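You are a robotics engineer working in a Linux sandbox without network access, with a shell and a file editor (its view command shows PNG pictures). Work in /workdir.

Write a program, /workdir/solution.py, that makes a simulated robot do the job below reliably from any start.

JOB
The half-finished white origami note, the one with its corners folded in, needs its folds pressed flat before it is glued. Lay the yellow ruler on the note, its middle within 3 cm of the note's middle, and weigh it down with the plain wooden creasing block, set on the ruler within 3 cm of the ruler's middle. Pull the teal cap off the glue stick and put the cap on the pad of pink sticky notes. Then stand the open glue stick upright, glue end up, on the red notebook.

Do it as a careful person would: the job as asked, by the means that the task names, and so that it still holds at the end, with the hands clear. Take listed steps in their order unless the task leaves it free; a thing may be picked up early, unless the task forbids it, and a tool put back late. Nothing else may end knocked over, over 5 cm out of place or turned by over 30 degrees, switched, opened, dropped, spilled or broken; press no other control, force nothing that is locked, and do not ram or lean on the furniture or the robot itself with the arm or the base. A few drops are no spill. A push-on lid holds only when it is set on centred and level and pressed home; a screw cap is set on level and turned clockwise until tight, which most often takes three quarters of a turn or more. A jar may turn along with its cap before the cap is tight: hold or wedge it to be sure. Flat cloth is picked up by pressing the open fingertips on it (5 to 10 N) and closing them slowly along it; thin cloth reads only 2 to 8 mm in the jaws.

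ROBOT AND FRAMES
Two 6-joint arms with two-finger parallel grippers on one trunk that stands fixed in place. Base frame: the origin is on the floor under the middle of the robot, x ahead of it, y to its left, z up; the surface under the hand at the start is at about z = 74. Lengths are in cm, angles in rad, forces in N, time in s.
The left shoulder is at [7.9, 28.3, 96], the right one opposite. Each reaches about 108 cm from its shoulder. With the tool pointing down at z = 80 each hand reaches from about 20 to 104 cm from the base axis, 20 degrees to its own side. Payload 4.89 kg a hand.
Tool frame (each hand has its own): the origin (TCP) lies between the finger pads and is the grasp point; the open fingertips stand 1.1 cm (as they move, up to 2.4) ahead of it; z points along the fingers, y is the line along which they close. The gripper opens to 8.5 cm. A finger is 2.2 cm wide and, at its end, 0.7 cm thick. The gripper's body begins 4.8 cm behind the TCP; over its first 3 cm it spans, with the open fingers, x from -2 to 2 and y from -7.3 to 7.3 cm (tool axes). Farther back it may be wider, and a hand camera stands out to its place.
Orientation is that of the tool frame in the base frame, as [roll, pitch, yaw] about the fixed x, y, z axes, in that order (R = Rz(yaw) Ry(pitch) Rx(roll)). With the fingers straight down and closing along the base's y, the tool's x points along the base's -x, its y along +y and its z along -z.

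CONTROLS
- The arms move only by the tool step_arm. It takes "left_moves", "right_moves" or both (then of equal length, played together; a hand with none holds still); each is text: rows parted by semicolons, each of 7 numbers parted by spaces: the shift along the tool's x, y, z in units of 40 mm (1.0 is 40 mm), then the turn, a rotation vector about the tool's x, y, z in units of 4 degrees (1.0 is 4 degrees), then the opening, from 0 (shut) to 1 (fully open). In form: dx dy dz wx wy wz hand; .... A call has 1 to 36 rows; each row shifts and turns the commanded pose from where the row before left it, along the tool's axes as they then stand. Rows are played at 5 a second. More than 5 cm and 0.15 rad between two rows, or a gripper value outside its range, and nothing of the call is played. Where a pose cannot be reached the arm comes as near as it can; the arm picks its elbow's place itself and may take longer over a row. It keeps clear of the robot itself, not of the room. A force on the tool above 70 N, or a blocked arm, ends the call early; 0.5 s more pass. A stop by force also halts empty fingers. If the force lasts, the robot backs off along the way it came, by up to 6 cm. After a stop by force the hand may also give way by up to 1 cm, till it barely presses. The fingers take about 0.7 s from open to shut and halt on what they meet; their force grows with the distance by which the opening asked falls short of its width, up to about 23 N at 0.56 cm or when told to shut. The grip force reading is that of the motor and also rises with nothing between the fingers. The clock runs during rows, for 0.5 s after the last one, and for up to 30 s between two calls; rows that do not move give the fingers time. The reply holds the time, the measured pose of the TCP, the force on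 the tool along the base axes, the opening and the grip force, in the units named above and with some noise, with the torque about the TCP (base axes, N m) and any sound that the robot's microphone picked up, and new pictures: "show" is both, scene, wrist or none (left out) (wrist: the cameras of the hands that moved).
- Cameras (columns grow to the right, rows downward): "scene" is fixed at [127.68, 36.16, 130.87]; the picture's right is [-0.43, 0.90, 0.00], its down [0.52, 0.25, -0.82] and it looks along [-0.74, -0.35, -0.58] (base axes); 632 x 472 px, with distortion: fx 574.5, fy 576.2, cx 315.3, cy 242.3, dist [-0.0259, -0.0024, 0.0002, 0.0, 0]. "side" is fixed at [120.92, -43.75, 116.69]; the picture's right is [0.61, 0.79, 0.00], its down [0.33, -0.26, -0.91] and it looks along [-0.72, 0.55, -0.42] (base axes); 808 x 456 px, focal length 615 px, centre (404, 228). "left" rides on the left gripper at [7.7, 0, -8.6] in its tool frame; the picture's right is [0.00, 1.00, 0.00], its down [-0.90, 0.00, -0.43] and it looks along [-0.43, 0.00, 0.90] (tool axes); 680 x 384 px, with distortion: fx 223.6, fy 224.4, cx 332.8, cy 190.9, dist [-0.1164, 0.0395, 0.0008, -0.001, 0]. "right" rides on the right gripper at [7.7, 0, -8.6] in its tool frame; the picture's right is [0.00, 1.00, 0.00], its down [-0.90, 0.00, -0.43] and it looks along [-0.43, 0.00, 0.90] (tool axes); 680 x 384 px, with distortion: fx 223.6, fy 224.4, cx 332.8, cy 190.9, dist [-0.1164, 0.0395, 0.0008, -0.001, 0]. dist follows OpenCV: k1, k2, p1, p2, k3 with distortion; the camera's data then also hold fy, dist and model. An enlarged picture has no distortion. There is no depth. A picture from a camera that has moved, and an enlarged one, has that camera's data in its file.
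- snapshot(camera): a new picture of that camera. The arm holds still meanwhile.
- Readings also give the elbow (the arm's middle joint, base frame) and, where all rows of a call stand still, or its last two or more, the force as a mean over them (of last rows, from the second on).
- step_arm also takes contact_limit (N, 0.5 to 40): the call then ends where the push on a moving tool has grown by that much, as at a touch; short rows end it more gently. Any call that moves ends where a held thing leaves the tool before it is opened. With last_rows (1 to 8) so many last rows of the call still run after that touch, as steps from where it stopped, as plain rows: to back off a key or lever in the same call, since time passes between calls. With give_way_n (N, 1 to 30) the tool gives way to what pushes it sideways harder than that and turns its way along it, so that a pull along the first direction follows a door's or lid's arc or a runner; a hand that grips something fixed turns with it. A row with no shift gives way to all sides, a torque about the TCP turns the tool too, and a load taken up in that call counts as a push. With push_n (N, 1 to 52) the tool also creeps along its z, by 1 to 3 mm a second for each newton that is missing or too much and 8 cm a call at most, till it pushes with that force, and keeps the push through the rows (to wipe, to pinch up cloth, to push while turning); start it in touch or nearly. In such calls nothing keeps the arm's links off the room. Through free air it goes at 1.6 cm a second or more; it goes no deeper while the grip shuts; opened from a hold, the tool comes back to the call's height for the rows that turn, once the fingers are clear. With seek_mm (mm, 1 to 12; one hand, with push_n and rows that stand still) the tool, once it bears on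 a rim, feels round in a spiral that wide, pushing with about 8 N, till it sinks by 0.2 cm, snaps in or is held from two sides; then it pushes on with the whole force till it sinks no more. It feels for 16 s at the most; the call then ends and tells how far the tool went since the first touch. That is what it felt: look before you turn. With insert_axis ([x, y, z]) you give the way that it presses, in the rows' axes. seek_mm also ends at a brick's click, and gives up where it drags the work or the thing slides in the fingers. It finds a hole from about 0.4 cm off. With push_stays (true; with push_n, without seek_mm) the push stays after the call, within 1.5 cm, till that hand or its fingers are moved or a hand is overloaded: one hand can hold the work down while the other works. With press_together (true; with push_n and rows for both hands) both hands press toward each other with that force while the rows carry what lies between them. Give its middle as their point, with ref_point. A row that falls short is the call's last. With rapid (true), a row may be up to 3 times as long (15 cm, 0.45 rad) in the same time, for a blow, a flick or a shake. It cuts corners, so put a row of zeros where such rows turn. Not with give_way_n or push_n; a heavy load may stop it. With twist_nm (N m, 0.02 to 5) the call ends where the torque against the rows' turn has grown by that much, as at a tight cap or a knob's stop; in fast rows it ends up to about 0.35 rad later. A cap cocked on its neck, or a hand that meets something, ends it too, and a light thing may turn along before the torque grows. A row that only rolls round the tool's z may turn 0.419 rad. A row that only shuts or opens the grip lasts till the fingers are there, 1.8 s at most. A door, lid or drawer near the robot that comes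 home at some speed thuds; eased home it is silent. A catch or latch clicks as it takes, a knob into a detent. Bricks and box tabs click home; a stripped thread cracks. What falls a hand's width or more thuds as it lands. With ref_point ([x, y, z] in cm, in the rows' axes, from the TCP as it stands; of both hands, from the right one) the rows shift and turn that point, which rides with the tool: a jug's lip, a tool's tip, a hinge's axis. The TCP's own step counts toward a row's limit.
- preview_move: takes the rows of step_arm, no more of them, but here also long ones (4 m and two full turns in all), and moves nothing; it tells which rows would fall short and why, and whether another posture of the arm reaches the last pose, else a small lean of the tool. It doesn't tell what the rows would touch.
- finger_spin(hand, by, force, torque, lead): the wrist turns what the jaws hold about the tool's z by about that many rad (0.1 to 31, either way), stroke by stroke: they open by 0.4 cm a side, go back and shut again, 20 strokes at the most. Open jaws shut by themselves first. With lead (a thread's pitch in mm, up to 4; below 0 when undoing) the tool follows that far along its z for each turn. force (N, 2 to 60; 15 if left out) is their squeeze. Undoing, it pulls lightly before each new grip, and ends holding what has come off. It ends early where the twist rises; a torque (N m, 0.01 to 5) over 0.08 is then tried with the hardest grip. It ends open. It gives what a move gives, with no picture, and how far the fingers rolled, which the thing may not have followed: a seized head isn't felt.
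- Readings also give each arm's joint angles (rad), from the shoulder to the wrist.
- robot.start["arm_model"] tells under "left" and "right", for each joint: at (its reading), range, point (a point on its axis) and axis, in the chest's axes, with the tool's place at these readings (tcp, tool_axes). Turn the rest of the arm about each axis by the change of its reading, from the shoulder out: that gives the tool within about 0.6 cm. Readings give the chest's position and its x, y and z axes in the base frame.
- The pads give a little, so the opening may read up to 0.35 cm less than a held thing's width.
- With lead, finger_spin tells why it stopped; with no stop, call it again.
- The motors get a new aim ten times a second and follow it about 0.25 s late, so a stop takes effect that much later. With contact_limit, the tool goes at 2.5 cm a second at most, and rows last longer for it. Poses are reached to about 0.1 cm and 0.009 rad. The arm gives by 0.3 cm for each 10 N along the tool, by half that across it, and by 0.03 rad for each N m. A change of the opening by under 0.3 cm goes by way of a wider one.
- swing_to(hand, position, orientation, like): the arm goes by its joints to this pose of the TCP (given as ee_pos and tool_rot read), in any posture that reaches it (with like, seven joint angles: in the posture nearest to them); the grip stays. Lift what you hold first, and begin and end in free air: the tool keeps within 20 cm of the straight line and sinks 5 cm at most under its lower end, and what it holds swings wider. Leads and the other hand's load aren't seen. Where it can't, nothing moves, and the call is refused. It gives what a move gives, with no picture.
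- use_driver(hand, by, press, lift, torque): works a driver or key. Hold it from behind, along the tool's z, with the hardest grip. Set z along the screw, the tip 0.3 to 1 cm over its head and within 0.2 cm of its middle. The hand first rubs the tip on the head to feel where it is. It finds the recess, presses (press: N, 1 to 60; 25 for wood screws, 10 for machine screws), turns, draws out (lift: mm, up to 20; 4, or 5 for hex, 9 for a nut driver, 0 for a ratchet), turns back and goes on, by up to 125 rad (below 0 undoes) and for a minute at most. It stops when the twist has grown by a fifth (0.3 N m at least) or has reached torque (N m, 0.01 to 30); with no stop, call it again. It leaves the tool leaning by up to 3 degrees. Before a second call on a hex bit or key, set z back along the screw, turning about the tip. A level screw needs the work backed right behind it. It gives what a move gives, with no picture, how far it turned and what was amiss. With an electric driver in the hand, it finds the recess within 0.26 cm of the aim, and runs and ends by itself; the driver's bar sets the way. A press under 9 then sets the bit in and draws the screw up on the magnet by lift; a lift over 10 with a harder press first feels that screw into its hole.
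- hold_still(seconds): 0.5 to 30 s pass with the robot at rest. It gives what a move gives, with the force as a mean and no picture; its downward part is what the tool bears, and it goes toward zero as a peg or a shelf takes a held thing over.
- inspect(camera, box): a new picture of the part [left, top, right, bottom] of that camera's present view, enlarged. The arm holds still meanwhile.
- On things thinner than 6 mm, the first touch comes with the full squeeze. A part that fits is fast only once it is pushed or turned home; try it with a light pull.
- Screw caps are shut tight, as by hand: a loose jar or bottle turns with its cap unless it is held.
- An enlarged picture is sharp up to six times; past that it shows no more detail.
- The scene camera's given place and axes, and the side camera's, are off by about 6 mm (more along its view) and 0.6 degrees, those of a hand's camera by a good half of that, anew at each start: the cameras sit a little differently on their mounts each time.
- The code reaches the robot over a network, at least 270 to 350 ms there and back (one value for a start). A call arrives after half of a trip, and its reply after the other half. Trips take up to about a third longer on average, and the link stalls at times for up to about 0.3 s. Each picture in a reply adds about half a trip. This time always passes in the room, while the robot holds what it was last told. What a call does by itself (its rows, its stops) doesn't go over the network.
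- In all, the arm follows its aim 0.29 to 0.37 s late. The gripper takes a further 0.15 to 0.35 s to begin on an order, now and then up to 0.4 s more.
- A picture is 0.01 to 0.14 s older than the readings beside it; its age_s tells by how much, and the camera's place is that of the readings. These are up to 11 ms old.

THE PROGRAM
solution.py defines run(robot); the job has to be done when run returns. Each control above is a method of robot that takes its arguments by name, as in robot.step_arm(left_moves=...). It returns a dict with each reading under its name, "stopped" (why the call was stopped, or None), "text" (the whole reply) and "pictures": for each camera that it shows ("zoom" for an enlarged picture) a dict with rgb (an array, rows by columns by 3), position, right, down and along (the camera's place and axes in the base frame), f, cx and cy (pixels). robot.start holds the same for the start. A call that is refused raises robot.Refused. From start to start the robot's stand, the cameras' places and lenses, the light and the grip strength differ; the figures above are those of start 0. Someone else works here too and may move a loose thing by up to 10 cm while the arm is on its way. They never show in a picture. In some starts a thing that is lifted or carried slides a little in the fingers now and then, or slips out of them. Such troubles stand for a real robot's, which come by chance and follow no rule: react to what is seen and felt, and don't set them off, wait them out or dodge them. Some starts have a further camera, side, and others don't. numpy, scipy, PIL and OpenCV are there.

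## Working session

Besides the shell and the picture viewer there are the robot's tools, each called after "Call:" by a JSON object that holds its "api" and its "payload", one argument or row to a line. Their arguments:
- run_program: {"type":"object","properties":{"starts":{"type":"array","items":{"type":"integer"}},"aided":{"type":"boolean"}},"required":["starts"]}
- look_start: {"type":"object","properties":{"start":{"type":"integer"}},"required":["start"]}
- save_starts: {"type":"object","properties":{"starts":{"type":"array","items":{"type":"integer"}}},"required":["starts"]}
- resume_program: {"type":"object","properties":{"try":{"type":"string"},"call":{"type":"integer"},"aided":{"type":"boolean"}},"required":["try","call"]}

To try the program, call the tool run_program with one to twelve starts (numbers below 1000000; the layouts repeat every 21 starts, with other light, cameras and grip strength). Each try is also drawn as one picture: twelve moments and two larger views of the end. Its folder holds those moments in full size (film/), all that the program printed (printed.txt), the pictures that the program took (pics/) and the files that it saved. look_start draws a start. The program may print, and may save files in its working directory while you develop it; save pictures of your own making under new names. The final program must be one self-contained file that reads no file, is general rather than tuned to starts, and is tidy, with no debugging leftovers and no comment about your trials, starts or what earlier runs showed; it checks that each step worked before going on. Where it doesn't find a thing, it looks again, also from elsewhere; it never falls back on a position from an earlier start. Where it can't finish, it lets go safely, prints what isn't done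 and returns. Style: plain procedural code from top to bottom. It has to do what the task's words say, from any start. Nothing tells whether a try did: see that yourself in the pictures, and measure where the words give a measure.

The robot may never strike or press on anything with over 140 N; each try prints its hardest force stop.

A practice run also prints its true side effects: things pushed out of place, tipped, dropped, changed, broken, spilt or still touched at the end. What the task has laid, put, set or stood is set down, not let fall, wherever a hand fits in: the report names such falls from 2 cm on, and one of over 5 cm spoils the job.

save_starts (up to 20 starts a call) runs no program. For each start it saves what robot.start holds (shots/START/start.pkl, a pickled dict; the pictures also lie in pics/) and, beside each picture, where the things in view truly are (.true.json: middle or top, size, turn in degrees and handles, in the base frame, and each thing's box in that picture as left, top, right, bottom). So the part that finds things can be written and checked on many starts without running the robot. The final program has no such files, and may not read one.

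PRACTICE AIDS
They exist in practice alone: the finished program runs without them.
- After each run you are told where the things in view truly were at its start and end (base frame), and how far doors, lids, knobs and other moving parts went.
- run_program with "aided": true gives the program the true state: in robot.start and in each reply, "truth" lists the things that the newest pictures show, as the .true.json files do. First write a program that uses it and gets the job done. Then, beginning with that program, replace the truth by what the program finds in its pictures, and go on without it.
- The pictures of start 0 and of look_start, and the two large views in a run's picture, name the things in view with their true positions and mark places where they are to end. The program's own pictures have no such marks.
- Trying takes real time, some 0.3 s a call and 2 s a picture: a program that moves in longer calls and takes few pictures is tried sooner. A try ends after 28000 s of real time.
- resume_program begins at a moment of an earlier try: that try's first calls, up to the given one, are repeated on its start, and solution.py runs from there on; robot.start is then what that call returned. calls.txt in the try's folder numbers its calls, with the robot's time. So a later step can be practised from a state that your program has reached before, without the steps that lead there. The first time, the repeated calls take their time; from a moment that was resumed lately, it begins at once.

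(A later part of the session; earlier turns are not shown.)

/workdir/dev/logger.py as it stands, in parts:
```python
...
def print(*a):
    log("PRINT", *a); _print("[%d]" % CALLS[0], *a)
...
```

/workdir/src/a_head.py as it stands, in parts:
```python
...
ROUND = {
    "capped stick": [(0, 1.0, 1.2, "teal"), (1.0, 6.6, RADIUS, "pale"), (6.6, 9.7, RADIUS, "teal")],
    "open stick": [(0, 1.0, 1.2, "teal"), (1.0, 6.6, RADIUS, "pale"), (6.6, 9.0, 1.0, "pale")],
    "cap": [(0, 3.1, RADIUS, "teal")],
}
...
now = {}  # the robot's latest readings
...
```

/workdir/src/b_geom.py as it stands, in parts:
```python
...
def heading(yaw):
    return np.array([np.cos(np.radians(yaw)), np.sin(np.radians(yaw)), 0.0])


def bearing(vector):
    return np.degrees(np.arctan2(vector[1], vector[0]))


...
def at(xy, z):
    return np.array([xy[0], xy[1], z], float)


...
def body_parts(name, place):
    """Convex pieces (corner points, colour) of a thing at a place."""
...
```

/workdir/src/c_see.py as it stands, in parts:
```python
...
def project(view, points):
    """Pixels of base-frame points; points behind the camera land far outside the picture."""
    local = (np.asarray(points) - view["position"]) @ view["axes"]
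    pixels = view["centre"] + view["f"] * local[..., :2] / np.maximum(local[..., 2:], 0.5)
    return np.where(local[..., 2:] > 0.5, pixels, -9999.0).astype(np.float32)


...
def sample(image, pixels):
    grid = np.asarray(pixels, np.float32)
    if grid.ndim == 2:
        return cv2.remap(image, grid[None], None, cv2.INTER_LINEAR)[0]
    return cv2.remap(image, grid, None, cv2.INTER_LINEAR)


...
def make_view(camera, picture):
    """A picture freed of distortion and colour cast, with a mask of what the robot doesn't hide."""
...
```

```bash
cd /workdir; sed -n '/ 12 t/,/ 44 t/p' runs/005_start14/log.txt | cut -c1-170 | head -75
```

```text
  12 t54.6 R1 [65.52 23.47 83.26 89.3   0.34] w5.67 F[-0.3, -0.8, 0.3]   
  13 t57.9 R6 [65.55 23.37 77.33 89.82 -0.17] w5.61 F[-0.1, -0.2, 0.1]  5 
  14 t60.7 R13 [65.56 23.48 75.96 89.82 -0.17] w5.64 F[0.1, 0.1, 0.2]  3 stopped in row 10 (right hand): the force on the tool changed by as mu
  15 t61.8 R1 [65.55 23.46 76.3  89.82 -0.17] w5.64 F[-0.6, 0.7, -1.2]   
  16 t65.0 R6 [65.55 23.46 76.33 89.93 -0.23] w3.42 F[0.3, -0.3, 0.3]   
CALL carry right (np.float64(0.7987742953585684), array([ 81.44, -17.38,  76.53, -59.88,   0.  ]))
  17 t67.2 R5 [65.54 23.45 79.66 89.93 -0.23] w3.42 F[0.5, -0.3, -0.5]   
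  18 t72.1 R34 [74.16  1.18 79.59  8.11 -0.4 ] w0.02 F[0.0, 0.4, 0.1]   stopped in row 21 (right hand): the held thing left the tool; the comm
PRINT Trouble: the ruler slipped from the fingers
CALL let_go
CALL release left
CALL release right
  19 t74.6 R8 [74.16  1.25 88.52  8.17 -0.4 ] w0.02 F[0.6, -0.1, 0.3]   
CALL survey
  20 t77.1 L7 [ 73.97  26.01 102.    -0.03  -0.11] w8.54 F[0.2, 1.1, 0.2]   
  21 t78.4 R2 [74.12  1.2  95.06  8.17 -0.11] w8.50 F[0.5, -0.6, 0.7]   
  22 t80.3 R5 [ 80.08 -12.06 101.87  -0.09  -0.11] w8.47 F[0.1, -0.6, -0.7]   
  23 t82.3 L1 [ 73.93  26.07 101.96  -0.03  -0.  ] w8.54 F[-0.2, -0.6, 0.1] R1 [ 80.05 -11.97 101.88   0.02  -0.11] w8.47 F[0.1, -0.6, -0.1] both  
DET 23 note near [ 81.4  -17.38] z74.0 yaw 120  right s0.93 b1.98 TRUE [ 81.64 -17.27  74.4 ] yaw None tilt None err 0.27 3.9s
DET 23 notebook near [86.73 22.67] z74.0 yaw 1  left s0.87 b1.90 TRUE [87.  23.  74.6] yaw -90.0 tilt 0 err 0.43 1.4s
DET 23 pad near [100.22  -8.29] z74.0 yaw -1  left s0.93 b2.18 TRUE [100.   -8.   74.5] yaw -90.0 tilt 0 err 0.36 0.5s
DET 23 ruler near [75.7   3.49] z74.0 yaw 15  right s0.91 b0.71 TRUE [74.   2.6 75.9] yaw -167.0 tilt 7 err 1.92 2.0s
DET 23 block near [79.9   7.98] z74.0 yaw 93  left s0.40 b0.50 TRUE [80.   7.  75.2] yaw -90.0 tilt 0 err 0.99 0.4s
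DET 23 capped stick near [92.61  4.48] z74.0 yaw -2  right s0.62 b1.05 TRUE [93.   5.  78.5] yaw -90.0 tilt 0 err 0.65 1.1s
CALL take right ruler
  24 t94.6 L7 [ 59.96  48.03 101.92   0.03   0.11] w8.54 F[0.8, 0.9, -0.1]   
  25 t96.3 R2 [ 80.05 -11.98 101.89   0.02  -0.11] w5.62 F[-0.7, 0.1, -0.2]   
  26 t98.3 R5 [75.78  3.53 95.1  14.99 -0.11] w5.62 F[0.5, 0.3, -0.4]   
  27 t99.6 R2 [75.58  3.43 90.32 14.87 -0.17] w5.62 F[0.3, -0.2, 0.3]   
  28 t100.7 R1 [75.59  3.43 90.32 14.87 -0.11] w5.62 F[-1.2, 0.2, 1.0] both  
DET 28 ruler near [76.75  3.14] z74.0 yaw 12  right s0.86 b0.66 TRUE [74.   2.6 75.9] yaw -167.0 tilt 7 err 2.81 1.3s
  29 t103.9 R2 [76.79  3.18 83.28 12.47 -0.  ] w5.62 F[-0.1, -0.5, 0.8]   
  30 t105.0 R1 [76.81  3.18 83.21 12.47  0.11] w5.62 F[-0.1, 0.2, -0.5] both  
DET 30 ruler near [78.61  3.78] z74.0 yaw 13  right s0.86 b0.66 TRUE [74.   2.6 75.9] yaw -167.0 tilt 7 err 4.76 1.4s
  31 t108.0 R1 [75.69  3.12 83.31 13.38  0.11] w5.62 F[-0.9, 0.0, -0.6]   
  32 t109.2 R1 [75.69  3.11 83.28 13.38 -0.  ] w5.62 F[-0.1, 0.0, 0.0] both  
DET 32 ruler near [77.82  3.57] z74.0 yaw 13  right s0.83 b0.63 TRUE [74.   2.6 75.9] yaw -167.0 tilt 7 err 3.94 1.5s
  33 t112.4 R1 [74.88  2.86 83.32 12.98 -0.11] w5.62 F[0.5, 0.0, -0.5]   
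  34 t113.6 R1 [74.88  2.84 83.32 12.87 -0.11] w5.62 F[-0.2, -0.2, 0.2] both  
DET 34 ruler near [72.93  4.36] z74.0 yaw 20  scene s0.90 b0.70 TRUE [74.   2.6 75.9] yaw -167.0 tilt 7 err 2.06 1.7s
  35 t117.0 R2 [74.96  2.89 90.36 13.38  0.11] w5.62 F[-0.2, 0.3, -0.2]   
  36 t118.4 R2 [72.9   4.35 90.27 19.97  0.06] w5.62 F[0.0, -0.4, 0.4]   
  37 t119.5 R1 [72.91  4.36 90.25 19.97  0.06] w5.62 F[-0.7, 0.1, 0.7] both  
DET 37 ruler near [72.92  4.37] z74.0 yaw 20  scene s0.92 b0.72 TRUE [74.   2.6 75.9] yaw -167.0 tilt 7 err 2.07 1.4s
  38 t122.8 R2 [72.98  4.43 83.39 19.51 -0.11] w5.62 F[0.0, -0.7, -0.5]   
  39 t123.9 R1 [72.99  4.4  83.29 19.51 -0.11] w5.62 F[-0.1, -0.8, -1.0] both  
DET 39 ruler near [74.54  2.71] z74.0 yaw 13  right s0.85 b1.38 TRUE [74.   2.6 75.9] yaw -167.0 tilt 7 err 0.55 1.5s
  40 t127.2 R2 [72.89  4.38 90.27 19.97  0.11] w5.62 F[-0.1, -0.5, 0.0]   
  41 t128.5 R2 [74.5   2.7  90.25 12.41  0.  ] w5.62 F[0.5, 0.3, 0.6]   
  42 t129.6 R1 [74.52  2.69 90.28 12.41  0.  ] w5.62 F[0.2, 0.3, 1.0] both  
DET 42 ruler near [70.87  1.86] z74.0 yaw 12  right s0.88 b0.68 TRUE [74.   2.6 75.9] yaw -167.0 tilt 7 err 3.22 1.4s
  43 t132.7 R1 [70.87  1.86 90.32 12.41  0.06] w5.62 F[-0.7, -0.1, 0.7]   
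  44 t133.8 R1 [70.88  1.88 90.31 12.41 -0.  ] w5.62 F[1.0, 0.3, -0.1] both  
```

```bash
cd /workdir; sed -n '/ 160 t/,$p' runs/005_start14/log.txt | grep -v "^CALL re\|^CALL sur\|L7 \|both" | grep -E "DET.*(ruler|block|stick|cap)|PRINT|stopped|CALL (take|carry)" | sed 's/np.float64//; s/stopped in row//; s/the force on the tool.*/touch/' | cut -c1-150
```

```text
DET 160 ruler near [72.93  4.37] z74.0 yaw 20  scene s0.93 b0.73 TRUE [74.   2.6 75.9] yaw -167.0 tilt 7 err 2.07 1.5s
PRINT Trouble: no steady sight of the ruler
DET 164 ruler near [75.72  3.48] z74.0 yaw 15  right s0.92 b0.72 TRUE [74.   2.6 75.9] yaw -167.0 tilt 7 err 1.93 2.2s
DET 164 block near [79.51  9.23] z74.0 yaw 100  scene s0.30 b0.43 TRUE [80.   7.  75.2] yaw -90.0 tilt 0 err 2.28 0.4s
DET 164 capped stick near [92.63  4.49] z74.0 yaw -2  right s0.63 b1.06 TRUE [93.   5.  78.5] yaw -90.0 tilt 0 err 0.63 1.2s
CALL take right ruler
DET 169 ruler near [76.78  3.16] z74.0 yaw 12  right s0.85 b0.65 TRUE [74.   2.6 75.9] yaw -167.0 tilt 7 err 2.84 1.4s
DET 171 ruler near [78.55  3.76] z74.0 yaw 13  right s0.86 b0.66 TRUE [74.   2.6 75.9] yaw -167.0 tilt 7 err 4.70 1.5s
DET 173 ruler near [77.8   3.56] z74.0 yaw 13  right s0.83 b0.63 TRUE [74.   2.6 75.9] yaw -167.0 tilt 7 err 3.92 1.4s
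  176 t496.5 R13 [74.96  2.84 76.   12.81 -0.  ] w5.59 F[0.4, 0.0, -0.2]  3  9 (right hand): touch
CALL carry right ((0.7987539341591747), array([ 79.96, -14.85,  76.52, -59.88,   0.  ]))
  183 t525.3 R14 [ 80.04 -14.81  76.45 -59.91  -0.29] w3.38 F[-0.8, 0.0, 2.5]  3  12 (right hand): touch
DET 189 ruler near [ 79.38 -14.31] z74.2 yaw 120  right s0.49 b0.82 TRUE [ 79.5 -14.   74.2] yaw 120.0 tilt 0 err 0.33 1.8s
DET 189 block near [79.98  6.72] z74.0 yaw 89  right s0.73 b1.52 TRUE [80.   7.  75.2] yaw -90.0 tilt 0 err 0.28 0.4s
DET 189 capped stick near [92.69  4.54] z74.0 yaw -4  right s0.65 b1.07 TRUE [93.   5.  78.5] yaw -90.0 tilt 0 err 0.55 1.0s
CALL take right ruler
DET 194 ruler near [ 79.13 -13.99] z74.2 yaw 121  scene s0.81 b0.61 TRUE [ 79.5 -14.   74.2] yaw 120.0 tilt 0 err 0.37 1.3s
DET 196 ruler near [ 79.82 -14.39] z74.2 yaw 120  right s0.63 b1.01 TRUE [ 79.5 -14.   74.2] yaw 120.0 tilt 0 err 0.50 1.3s
  199 t572.5 R13 [ 79.84 -14.39  76.11 -60.08  -0.29] w5.62 F[-0.3, 0.9, 2.0]  3  10 (right hand): touch
CALL carry right ((0.7907870008703294), array([ 81.3 , -17.56,  76.44, -59.08,   0.  ]))
  205 t593.2 R36 [ 81.29 -17.56  76.46 -59.11   0.11] w3.40 F[0.5, 0.5, 0.9]  3  16 (right hand): touch
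DET 211 ruler near [ 80.9  -17.28] z74.2 yaw 121  right s0.40 b0.69 TRUE [ 81.1 -17.1  74.2] yaw 121.0 tilt 0 err 0.27 1.7s
DET 211 block near [80.    6.72] z74.0 yaw 90  right s0.74 b1.55 TRUE [80.   7.  75.2] yaw -90.0 tilt 0 err 0.28 0.4s
DET 211 capped stick near [92.62  4.52] z74.0 yaw -2  right s0.64 b1.07 TRUE [93.   5.  78.5] yaw -90.0 tilt 0 err 0.61 1.0s
CALL take right block
DET 216 block near [80.18  6.88] z74.0 yaw 90  right s0.84 b1.12 TRUE [80.   7.  75.2] yaw -90.0 tilt 0 err 0.22 0.3s
DET 218 block near [80.19  6.68] z74.0 yaw 90  right s0.81 b1.10 TRUE [80.   7.  75.2] yaw -90.0 tilt 0 err 0.37 0.3s
CALL carry right ((0.7922442487401884), array([ 80.87, -17.24,  77.63, -59.22,   0.  ]))
  221 t641.1 R5 [80.28  6.64 80.35 89.87 -0.  ] w0.00 F[-0.6, 0.2, 0.1]    5 (right hand): the held thing left the tool; the comma
PRINT Trouble: the block slipped from the fingers
DET 226 ruler near [ 80.88 -17.28] z74.2 yaw 121  right s0.39 b0.68 TRUE [ 81.1 -17.1  74.2] yaw 121.0 tilt 0 err 0.29 1.8s
DET 226 block near [79.13  6.75] z74.0 yaw 88  right s0.74 b1.45 TRUE [79.1  7.  75.2] yaw -92.0 tilt 0 err 0.25 0.4s
DET 226 capped stick near [92.69  4.59] z74.0 yaw -2  right s0.62 b1.05 TRUE [93.   5.  78.5] yaw -90.0 tilt 0 err 0.52 1.0s
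CALL take right block
DET 231 block near [79.33  6.83] z74.0 yaw 88  right s0.85 b1.10 TRUE [79.1  7.  75.2] yaw -92.0 tilt 0 err 0.29 0.3s
DET 233 block near [79.35  7.19] z74.0 yaw 88  right s0.78 b1.02 TRUE [79.1  7.  75.2] yaw -92.0 tilt 0 err 0.32 0.3s
CALL carry right ((0.7932664079865623), array([ 80.88, -17.29,  77.66, -59.33,   0.  ]))
DET 239 ruler near [ 80.76 -16.43] z74.2 yaw 121  right s0.75 b0.55 TRUE [ 81.1 -17.1  74.2] yaw 121.0 tilt 0 err 0.76 1.5s
  240 t703.1 R36 [ 80.88 -17.28  77.64 -59.22  -0.23] w3.06 F[-0.1, -0.2, 0.5]  3  13 (right hand): touch
DET 246 ruler near [ 80.81 -17.29] z74.2 yaw 121  right s0.41 b0.48 TRUE [ 81.1 -17.1  74.2] yaw 121.0 tilt 0 err 0.34 1.8s
DET 246 block near [ 79.74 -14.8 ] z74.5 yaw 119  left s0.47 b1.01 TRUE [ 80.9 -16.9  75.6] yaw 121.0 tilt 0 err 2.40 0.4s
DET 246 capped stick near [92.62  4.53] z74.0 yaw -3  right s0.64 b1.06 TRUE [93.   5.  78.5] yaw -90.0 tilt 0 err 0.61 1.2s
CALL take right block
DET 251 block near [ 80.72 -16.7 ] z74.5 yaw 120  right s0.55 b0.86 TRUE [ 80.9 -16.9  75.6] yaw 121.0 tilt 0 err 0.27 0.4s
DET 253 block near [ 80.85 -16.88] z74.5 yaw 121  right s0.40 b0.71 TRUE [ 80.9 -16.9  75.6] yaw 121.0 tilt 0 err 0.06 0.3s
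DET 255 block near [ 80.76 -16.67] z74.5 yaw 121  right s0.46 b0.81 TRUE [ 80.9 -16.9  75.6] yaw 121.0 tilt 0 err 0.27 0.5s
CALL carry right ((0.7932276401272209), array([ 80.81, -17.29,  77.69, -59.32,   0.  ]))
  258 t754.1 R4 [ 80.84 -16.64  80.34 -59.28   0.11] w0.00 F[-1.0, -0.5, 0.1]    4 (right hand): the held thing left the tool; the comma
PRINT Trouble: the block slipped from the fingers
DET 263 ruler near [ 81.03 -17.21] z74.2 yaw 121  right s0.40 b0.49 TRUE [ 81.1 -17.1  74.2] yaw 121.0 tilt 0 err 0.13 2.5s
DET 263 block near [ 80.67 -17.11] z74.5 yaw 120  right s0.42 b0.89 TRUE [ 81.3 -16.8  75.6] yaw 121.0 tilt 0 err 0.70 0.6s
DET 263 capped stick near [92.73  4.56] z74.0 yaw -7  right s0.66 b1.08 TRUE [93.   5.  78.5] yaw -90.0 tilt 0 err 0.51 1.7s
CALL take left capped stick
DET 268 capped stick near [93.09  4.81] z74.0 yaw -2  left s0.73 b1.15 TRUE [93.   5.  78.5] yaw -90.0 tilt 0 err 0.21 1.3s
DET 270 capped stick near [93.1   4.84] z74.0 yaw 1  left s0.74 b1.16 TRUE [93.   5.  78.5] yaw -90.0 tilt 0 err 0.19 1.1s
CALL carry left ((1.0625099427113827), array([ 83.6 ,   4.7 ,  77.39, -60.  ,  45.  ]))
  275 t809.0 L36 [ 83.59   4.74  77.42 -60.07  45.21] w2.48 F[0.4, -0.6, 0.5]  3  8 (left hand): touch
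DET 281 ruler near [ 80.99 -17.3 ] z74.2 yaw 121  right s0.41 b0.49 TRUE [ 81.1 -17.1  74.2] yaw 121.0 tilt 0 err 0.23 2.3s
DET 281 block near [ 80.68 -17.  ] z74.5 yaw 124  right s0.50 b0.78 TRUE [ 81.3 -16.8  75.6] yaw 121.0 tilt 0 err 0.65 0.4s
DET 281 capped stick near [83.74  3.79] z74.0 yaw 7  right s0.74 b1.64 TRUE [83.9  4.2 78.5] yaw -120.0 tilt 0 err 0.44 2.0s
CALL take left capped stick
DET 286 capped stick near [83.9   3.88] z74.0 yaw 4  left s0.75 b1.19 TRUE [83.9  4.2 78.5] yaw -120.0 tilt 0 err 0.32 1.3s
DET 288 capped stick near [83.87  3.86] z74.0 yaw 15  left s0.77 b1.22 TRUE [83.9  4.2 78.5] yaw -120.0 tilt 0 err 0.34 1.3s
CALL carry right (0.0, array([99.61, -8.54, 77.98, 20.  , 38.  ]))
  301 t893.3 R36 [99.6  -8.63 77.99 19.96 37.87] w2.46 F[0.5, -0.4, 1.0]  3  13 (right hand): touch
DET 310 ruler near [ 81.06 -17.18] z74.2 yaw 121  right s0.39 b0.48 TRUE [ 81.1 -17.1  74.2] yaw 121.0 tilt 0 err 0.09 2.4s
DET 310 block near [ 81.   -16.51] z74.5 yaw 121  left s0.57 b1.01 TRUE [ 81.3 -16.8  75.6] yaw 121.0 tilt 0 err 0.42 0.4s
DET 310 open stick near [83.77  3.84] z74.0 yaw 6  right s0.82 b1.81 TRUE [83.9  4.2 78.5] yaw -120.0 tilt 0 err 0.38 0.9s
DET 310 cap near [100.07  -8.61] z75.0 yaw 21  right s0.57 b1.25 TRUE [100.6  -8.3  76.5] yaw 170.0 tilt 0 err 0.61 0.9s
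CALL take left open stick
DET 315 open stick near [83.68  4.31] z74.0 yaw -1  left s0.72 b1.19 TRUE [83.9  4.2 78.5] yaw -120.0 tilt 0 err 0.25 1.8s
DET 317 open stick near [83.71  4.27] z74.0 yaw 0  left s0.71 b1.19 TRUE [83.9  4.2 78.5] yaw -120.0 tilt 0 err 0.20 1.5s
CALL carry left (0.0, array([ 86.25,  23.05,  78.5 , -35.  ,  45.  ]))
  323 t961.6 L36 [ 86.3   23.05  78.51 -35.07  45.03] w2.47 F[0.7, -0.3, 0.7]  3  7 (left hand): touch
DET 329 ruler near [ 81.  -17.2] z74.2 yaw 121  right s0.39 b0.47 TRUE [ 81.1 -17.1  74.2] yaw 121.0 tilt 0 err 0.14 2.1s
DET 329 block near [ 80.89 -16.45] z74.5 yaw 119  left s0.54 b0.99 TRUE [ 81.3 -16.8  75.6] yaw 121.0 tilt 0 err 0.53 0.4s
DET 329 open stick near [86.99 21.84] z75.3 yaw 3  right s0.80 b1.79 TRUE [87.2 22.4 79.8] yaw -121.0 tilt 0 err 0.60 0.8s
DET 329 cap near [100.09  -8.49] z75.0 yaw -1  right s0.58 b1.30 TRUE [100.6  -8.3  76.5] yaw 170.0 tilt 0 err 0.54 0.7s
PRINT All done.
```

View /workdir/runs/005_start14/film.png

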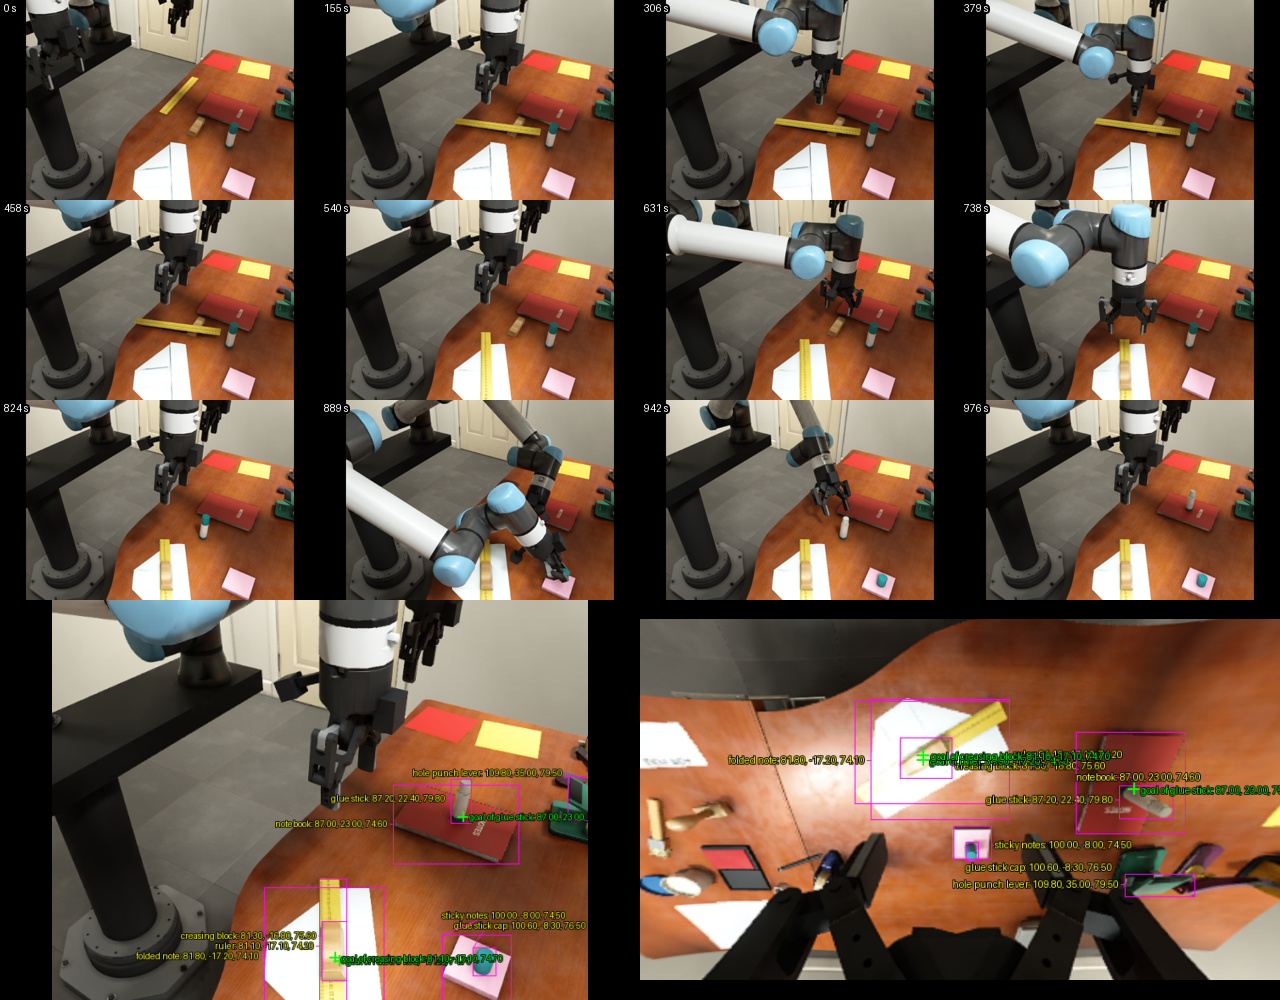

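```bash
cd /workdir; cat > ev.py <<'E'
import sys,time,pickle,glob
exec(''.join(open('src/%s.py'%f).read() for f in 'a_head b_geom c_see d_plan e_move f_job'.split()))
np.set_printoptions(precision=2,suppress=True,linewidth=170)
TNAME={'ruler':'ruler','note':'folded note','block':'creasing block','pad':'sticky notes','notebook':'notebook','capped stick':'glue stick','open stick':'glue stick','cap':'glue stick cap'}
def load(f):
    d=pickle.load(open(f,'rb'))
    for k in('now','places','held','gains','mount_error'):
        globals()[k].clear();globals()[k].update(d[k])
    P=now['pictures']
    return [make_view(c,P[c]) for c in('left','right','scene') if c in P],{t['name']:t for t in now.get('truth',[])}
def true_place(n,T):
    t=T.get(TNAME[n])
    if t is None: return None
    if n=='note':
        c=np.array(t['corners']);yaw=bearing(c[1]-c[0])
        return dict(xy=np.array(t['centre'][:2])+.53*heading(yaw+90)[:2],yaw=yaw,z=74.0)
    z=t['foot_top_z'][0] if 'foot_top_z' in t else 74.0
    p=dict(xy=np.array(t['centre'][:2],float),yaw=t['yaw']+(90 if n=='notebook' else 0),z=z)
    if n in ROUND:p['lying']=45<t['tilt']<135
    return p
def draw(view,name,place,im,col,k=1):
    for pts,_ in body_parts(name,place):
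        cv2.polylines(im,[np.round(cv2.convexHull((project(view,pts)+.5)*k-.5)*16).astype(np.int32)],True,col,1,cv2.LINE_AA,4)
def image(view,k=1):
    im=np.ascontiguousarray((np.clip(view['tone'],0,1)**2*255*(.6+.4*view['free'][...,None])).astype(np.uint8)[...,::-1])
    return cv2.resize(im,None,fx=k,fy=k,interpolation=cv2.INTER_CUBIC)
def crop(view,point,half,im,k=1,size=300):
    c=(project(view,point)*k).astype(int);h=int(half*k)
    out=cv2.getRectSubPix(im,(2*h,2*h),(float(c[0]),float(c[1])))
    return cv2.resize(out,(size,size),interpolation=cv2.INTER_AREA)
E
cat > t4.py <<'E'
from ev import *
rows=[]
for f in ['runs/005_start14/look246.pkl',sorted(glob.glob('runs/005_start1/look*'))[-1],sorted(glob.glob('runs/005_start3/look*'))[-1]]:
    V,T=load(f);b=true_place('block',T);r=true_place('ruler',T);row=[]
    for v in V:
        P=at(b['xy'],75);h=17*v['f']/((P-v['position'])@v['axes'][:,2])
        row.append(crop(v,P,h,image(v)))
        px=project(v,[at(r['xy']+s*heading(r['yaw'])[:2],74.5) for s in(-13,-8,8,13)]+[at(b['xy']+s*heading(r['yaw'])[:2],76.8) for s in(-2,2)])
        print(v['camera'][:2],*[np.round(x*[1,100,100]).astype(int) for x in sample(v['hsv'],px)])
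    rows.append(np.hstack(row))
cv2.imwrite('v.png',np.vstack(rows))
E
python3 t4.py; grep DET runs/005_start1/log.txt runs/005_start3/log.txt | awk '{n=$3; if($3=="capped"||$3=="open")n=$3" "$4; for(i=1;i<=NF;i++){if($i~/^s0\./)s=$i; if($i=="err")e=$(i+1)}; if(e>0.7||substr(s,2)<0.5) print}' | cut -c10-170
```

```text
le [ 59  28 100] [ 59  25 100] [52 55 96] [52 29 97] [ 49  19 100] [40 31 96]
ri [ 61   9 100] [220   0 100] [50 54 95] [51 62 86] [ 56   9 100] [ 37  26 100]
sc [0 0 0] [ 60  29 100] [51 62 98] [51 64 92] [ 40  33 100] [37 41 95]
le [ 56  32 100] [56 33 99] [53 58 81] [52 61 74] [35 35 93] [37 33 89]
ri [ 55   4 100] [ 60  22 100] [52 52 87] [52 63 81] [ 54  10 100] [34 19 99]
sc [44 52 85] [57 32 88] [55 50 73] [49 60 74] [39 23 81] [37 27 75]
le [ 54  40 100] [ 53  40 100] [50 61 85] [49 65 77] [36 29 98] [34 36 88]
ri [111   1  90] [60  9 88] [49 59 76] [49 65 71] [38 12 88] [35 22 82]
sc [0 0 0] [53 44 98] [51 64 76] [50 66 76] [34 42 82] [36 37 82]
start1/log.txt:DET 25 ruler near [ 81.26 -21.79] z74.2 yaw 120  left s0.46 b0.97 TRUE [ 81.4 -22.4  74.2] yaw 120.0 tilt 0 err 0.63 1.9s
start1/log.txt:DET 38 ruler near [ 81.09 -21.67] z74.2 yaw 120  right s0.76 b1.16 TRUE [ 81.4 -22.4  74.2] yaw 120.0 tilt 0 err 0.80 1.4s
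start1/log.txt:DET 45 notebook near [86.91 16.88] z74.0 yaw -0  right s0.87 b1.79 TRUE [87.  18.  74.6] yaw -90.0 tilt 0 err 1.12 2.1s
start1/log.txt:DET 45 ruler near [ 81.1  -21.87] z74.2 yaw 120  left s0.48 b0.90 TRUE [ 81.2 -22.5  74.2] yaw 120.0 tilt 0 err 0.64 2.4s
start1/log.txt:DET 45 block near [ 80.69 -20.45] z74.5 yaw 120  left s0.69 b1.33 TRUE [ 81.2 -21.6  75.6] yaw 120.0 tilt 0 err 1.25 0.5s
start1/log.txt:DET 64 note near [ 81.35 -21.29] z74.0 yaw 121  left s0.75 b1.77 TRUE [ 81.64 -22.27  74.1 ] yaw None tilt None err 1.02 6.4s
start1/log.txt:DET 64 ruler near [ 80.77 -21.25] z74.2 yaw 120  left s0.46 b0.90 TRUE [ 81.2 -22.5  74.2] yaw 120.0 tilt 0 err 1.32 2.9s
start1/log.txt:DET 64 block near [ 80.67 -20.33] z74.5 yaw 120  left s0.69 b1.37 TRUE [ 81.2 -21.6  75.6] yaw 120.0 tilt 0 err 1.37 0.6s
start1/log.txt:DET 94 ruler near [ 81.11 -21.81] z74.2 yaw 120  left s0.47 b0.90 TRUE [ 81.2 -22.5  74.2] yaw 120.0 tilt 0 err 0.69 2.6s
start1/log.txt:DET 94 block near [ 80.72 -20.45] z74.5 yaw 120  left s0.70 b1.33 TRUE [ 81.2 -21.6  75.6] yaw 120.0 tilt 0 err 1.24 0.6s
start1/log.txt:DET 107 notebook near [88.19 17.35] z74.0 yaw 0  left s0.65 b0.94 TRUE [87.  18.  74.6] yaw -90.0 tilt 0 err 1.36 1.1s
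start1/log.txt:DET 110 notebook near [88.55 17.34] z74.0 yaw 0  left s0.62 b0.91 TRUE [87.  18.  74.6] yaw -90.0 tilt 0 err 1.68 1.0s
start1/log.txt:DET 117 notebook near [86.91 16.85] z74.0 yaw -0  right s0.81 b1.61 TRUE [87.  18.  74.6] yaw -90.0 tilt 0 err 1.16 1.7s
start1/log.txt:DET 117 ruler near [ 81.13 -21.86] z74.2 yaw 120  left s0.47 b0.90 TRUE [ 81.2 -22.5  74.2] yaw 120.0 tilt 0 err 0.65 2.0s
start1/log.txt:DET 117 block near [ 80.72 -20.45] z74.5 yaw 120  left s0.70 b1.39 TRUE [ 81.2 -21.6  75.6] yaw 120.0 tilt 0 err 1.25 0.5s
start3/log.txt:DET 44 ruler near [ 76.47 -21.44] z74.2 yaw 120  right s0.74 b0.94 TRUE [ 76.9 -22.2  74.2] yaw 120.0 tilt 0 err 0.88 1.6s
start3/log.txt:DET 83 block near [ 77.17 -20.62] z74.5 yaw 120  left s0.82 b1.79 TRUE [ 77.1 -21.4  75.6] yaw 120.0 tilt 0 err 0.78 0.4s
start3/log.txt:DET 97 notebook near [81.1  19.15] z74.0 yaw -0  scene s0.85 b0.65 TRUE [82.  18.  74.6] yaw -90.0 tilt 0 err 1.46 1.4s
start3/log.txt:DET 104 block near [ 77.22 -20.68] z74.5 yaw 121  left s0.83 b1.78 TRUE [ 77.1 -21.4  75.6] yaw 120.0 tilt 0 err 0.73 0.4s
start3/log.txt:DET 104 open stick near [81.66 16.91] z75.3 yaw 4  right s0.80 b1.68 TRUE [81.9 17.6 79.8] yaw -90.0 tilt 0 err 0.73 1.1s
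```

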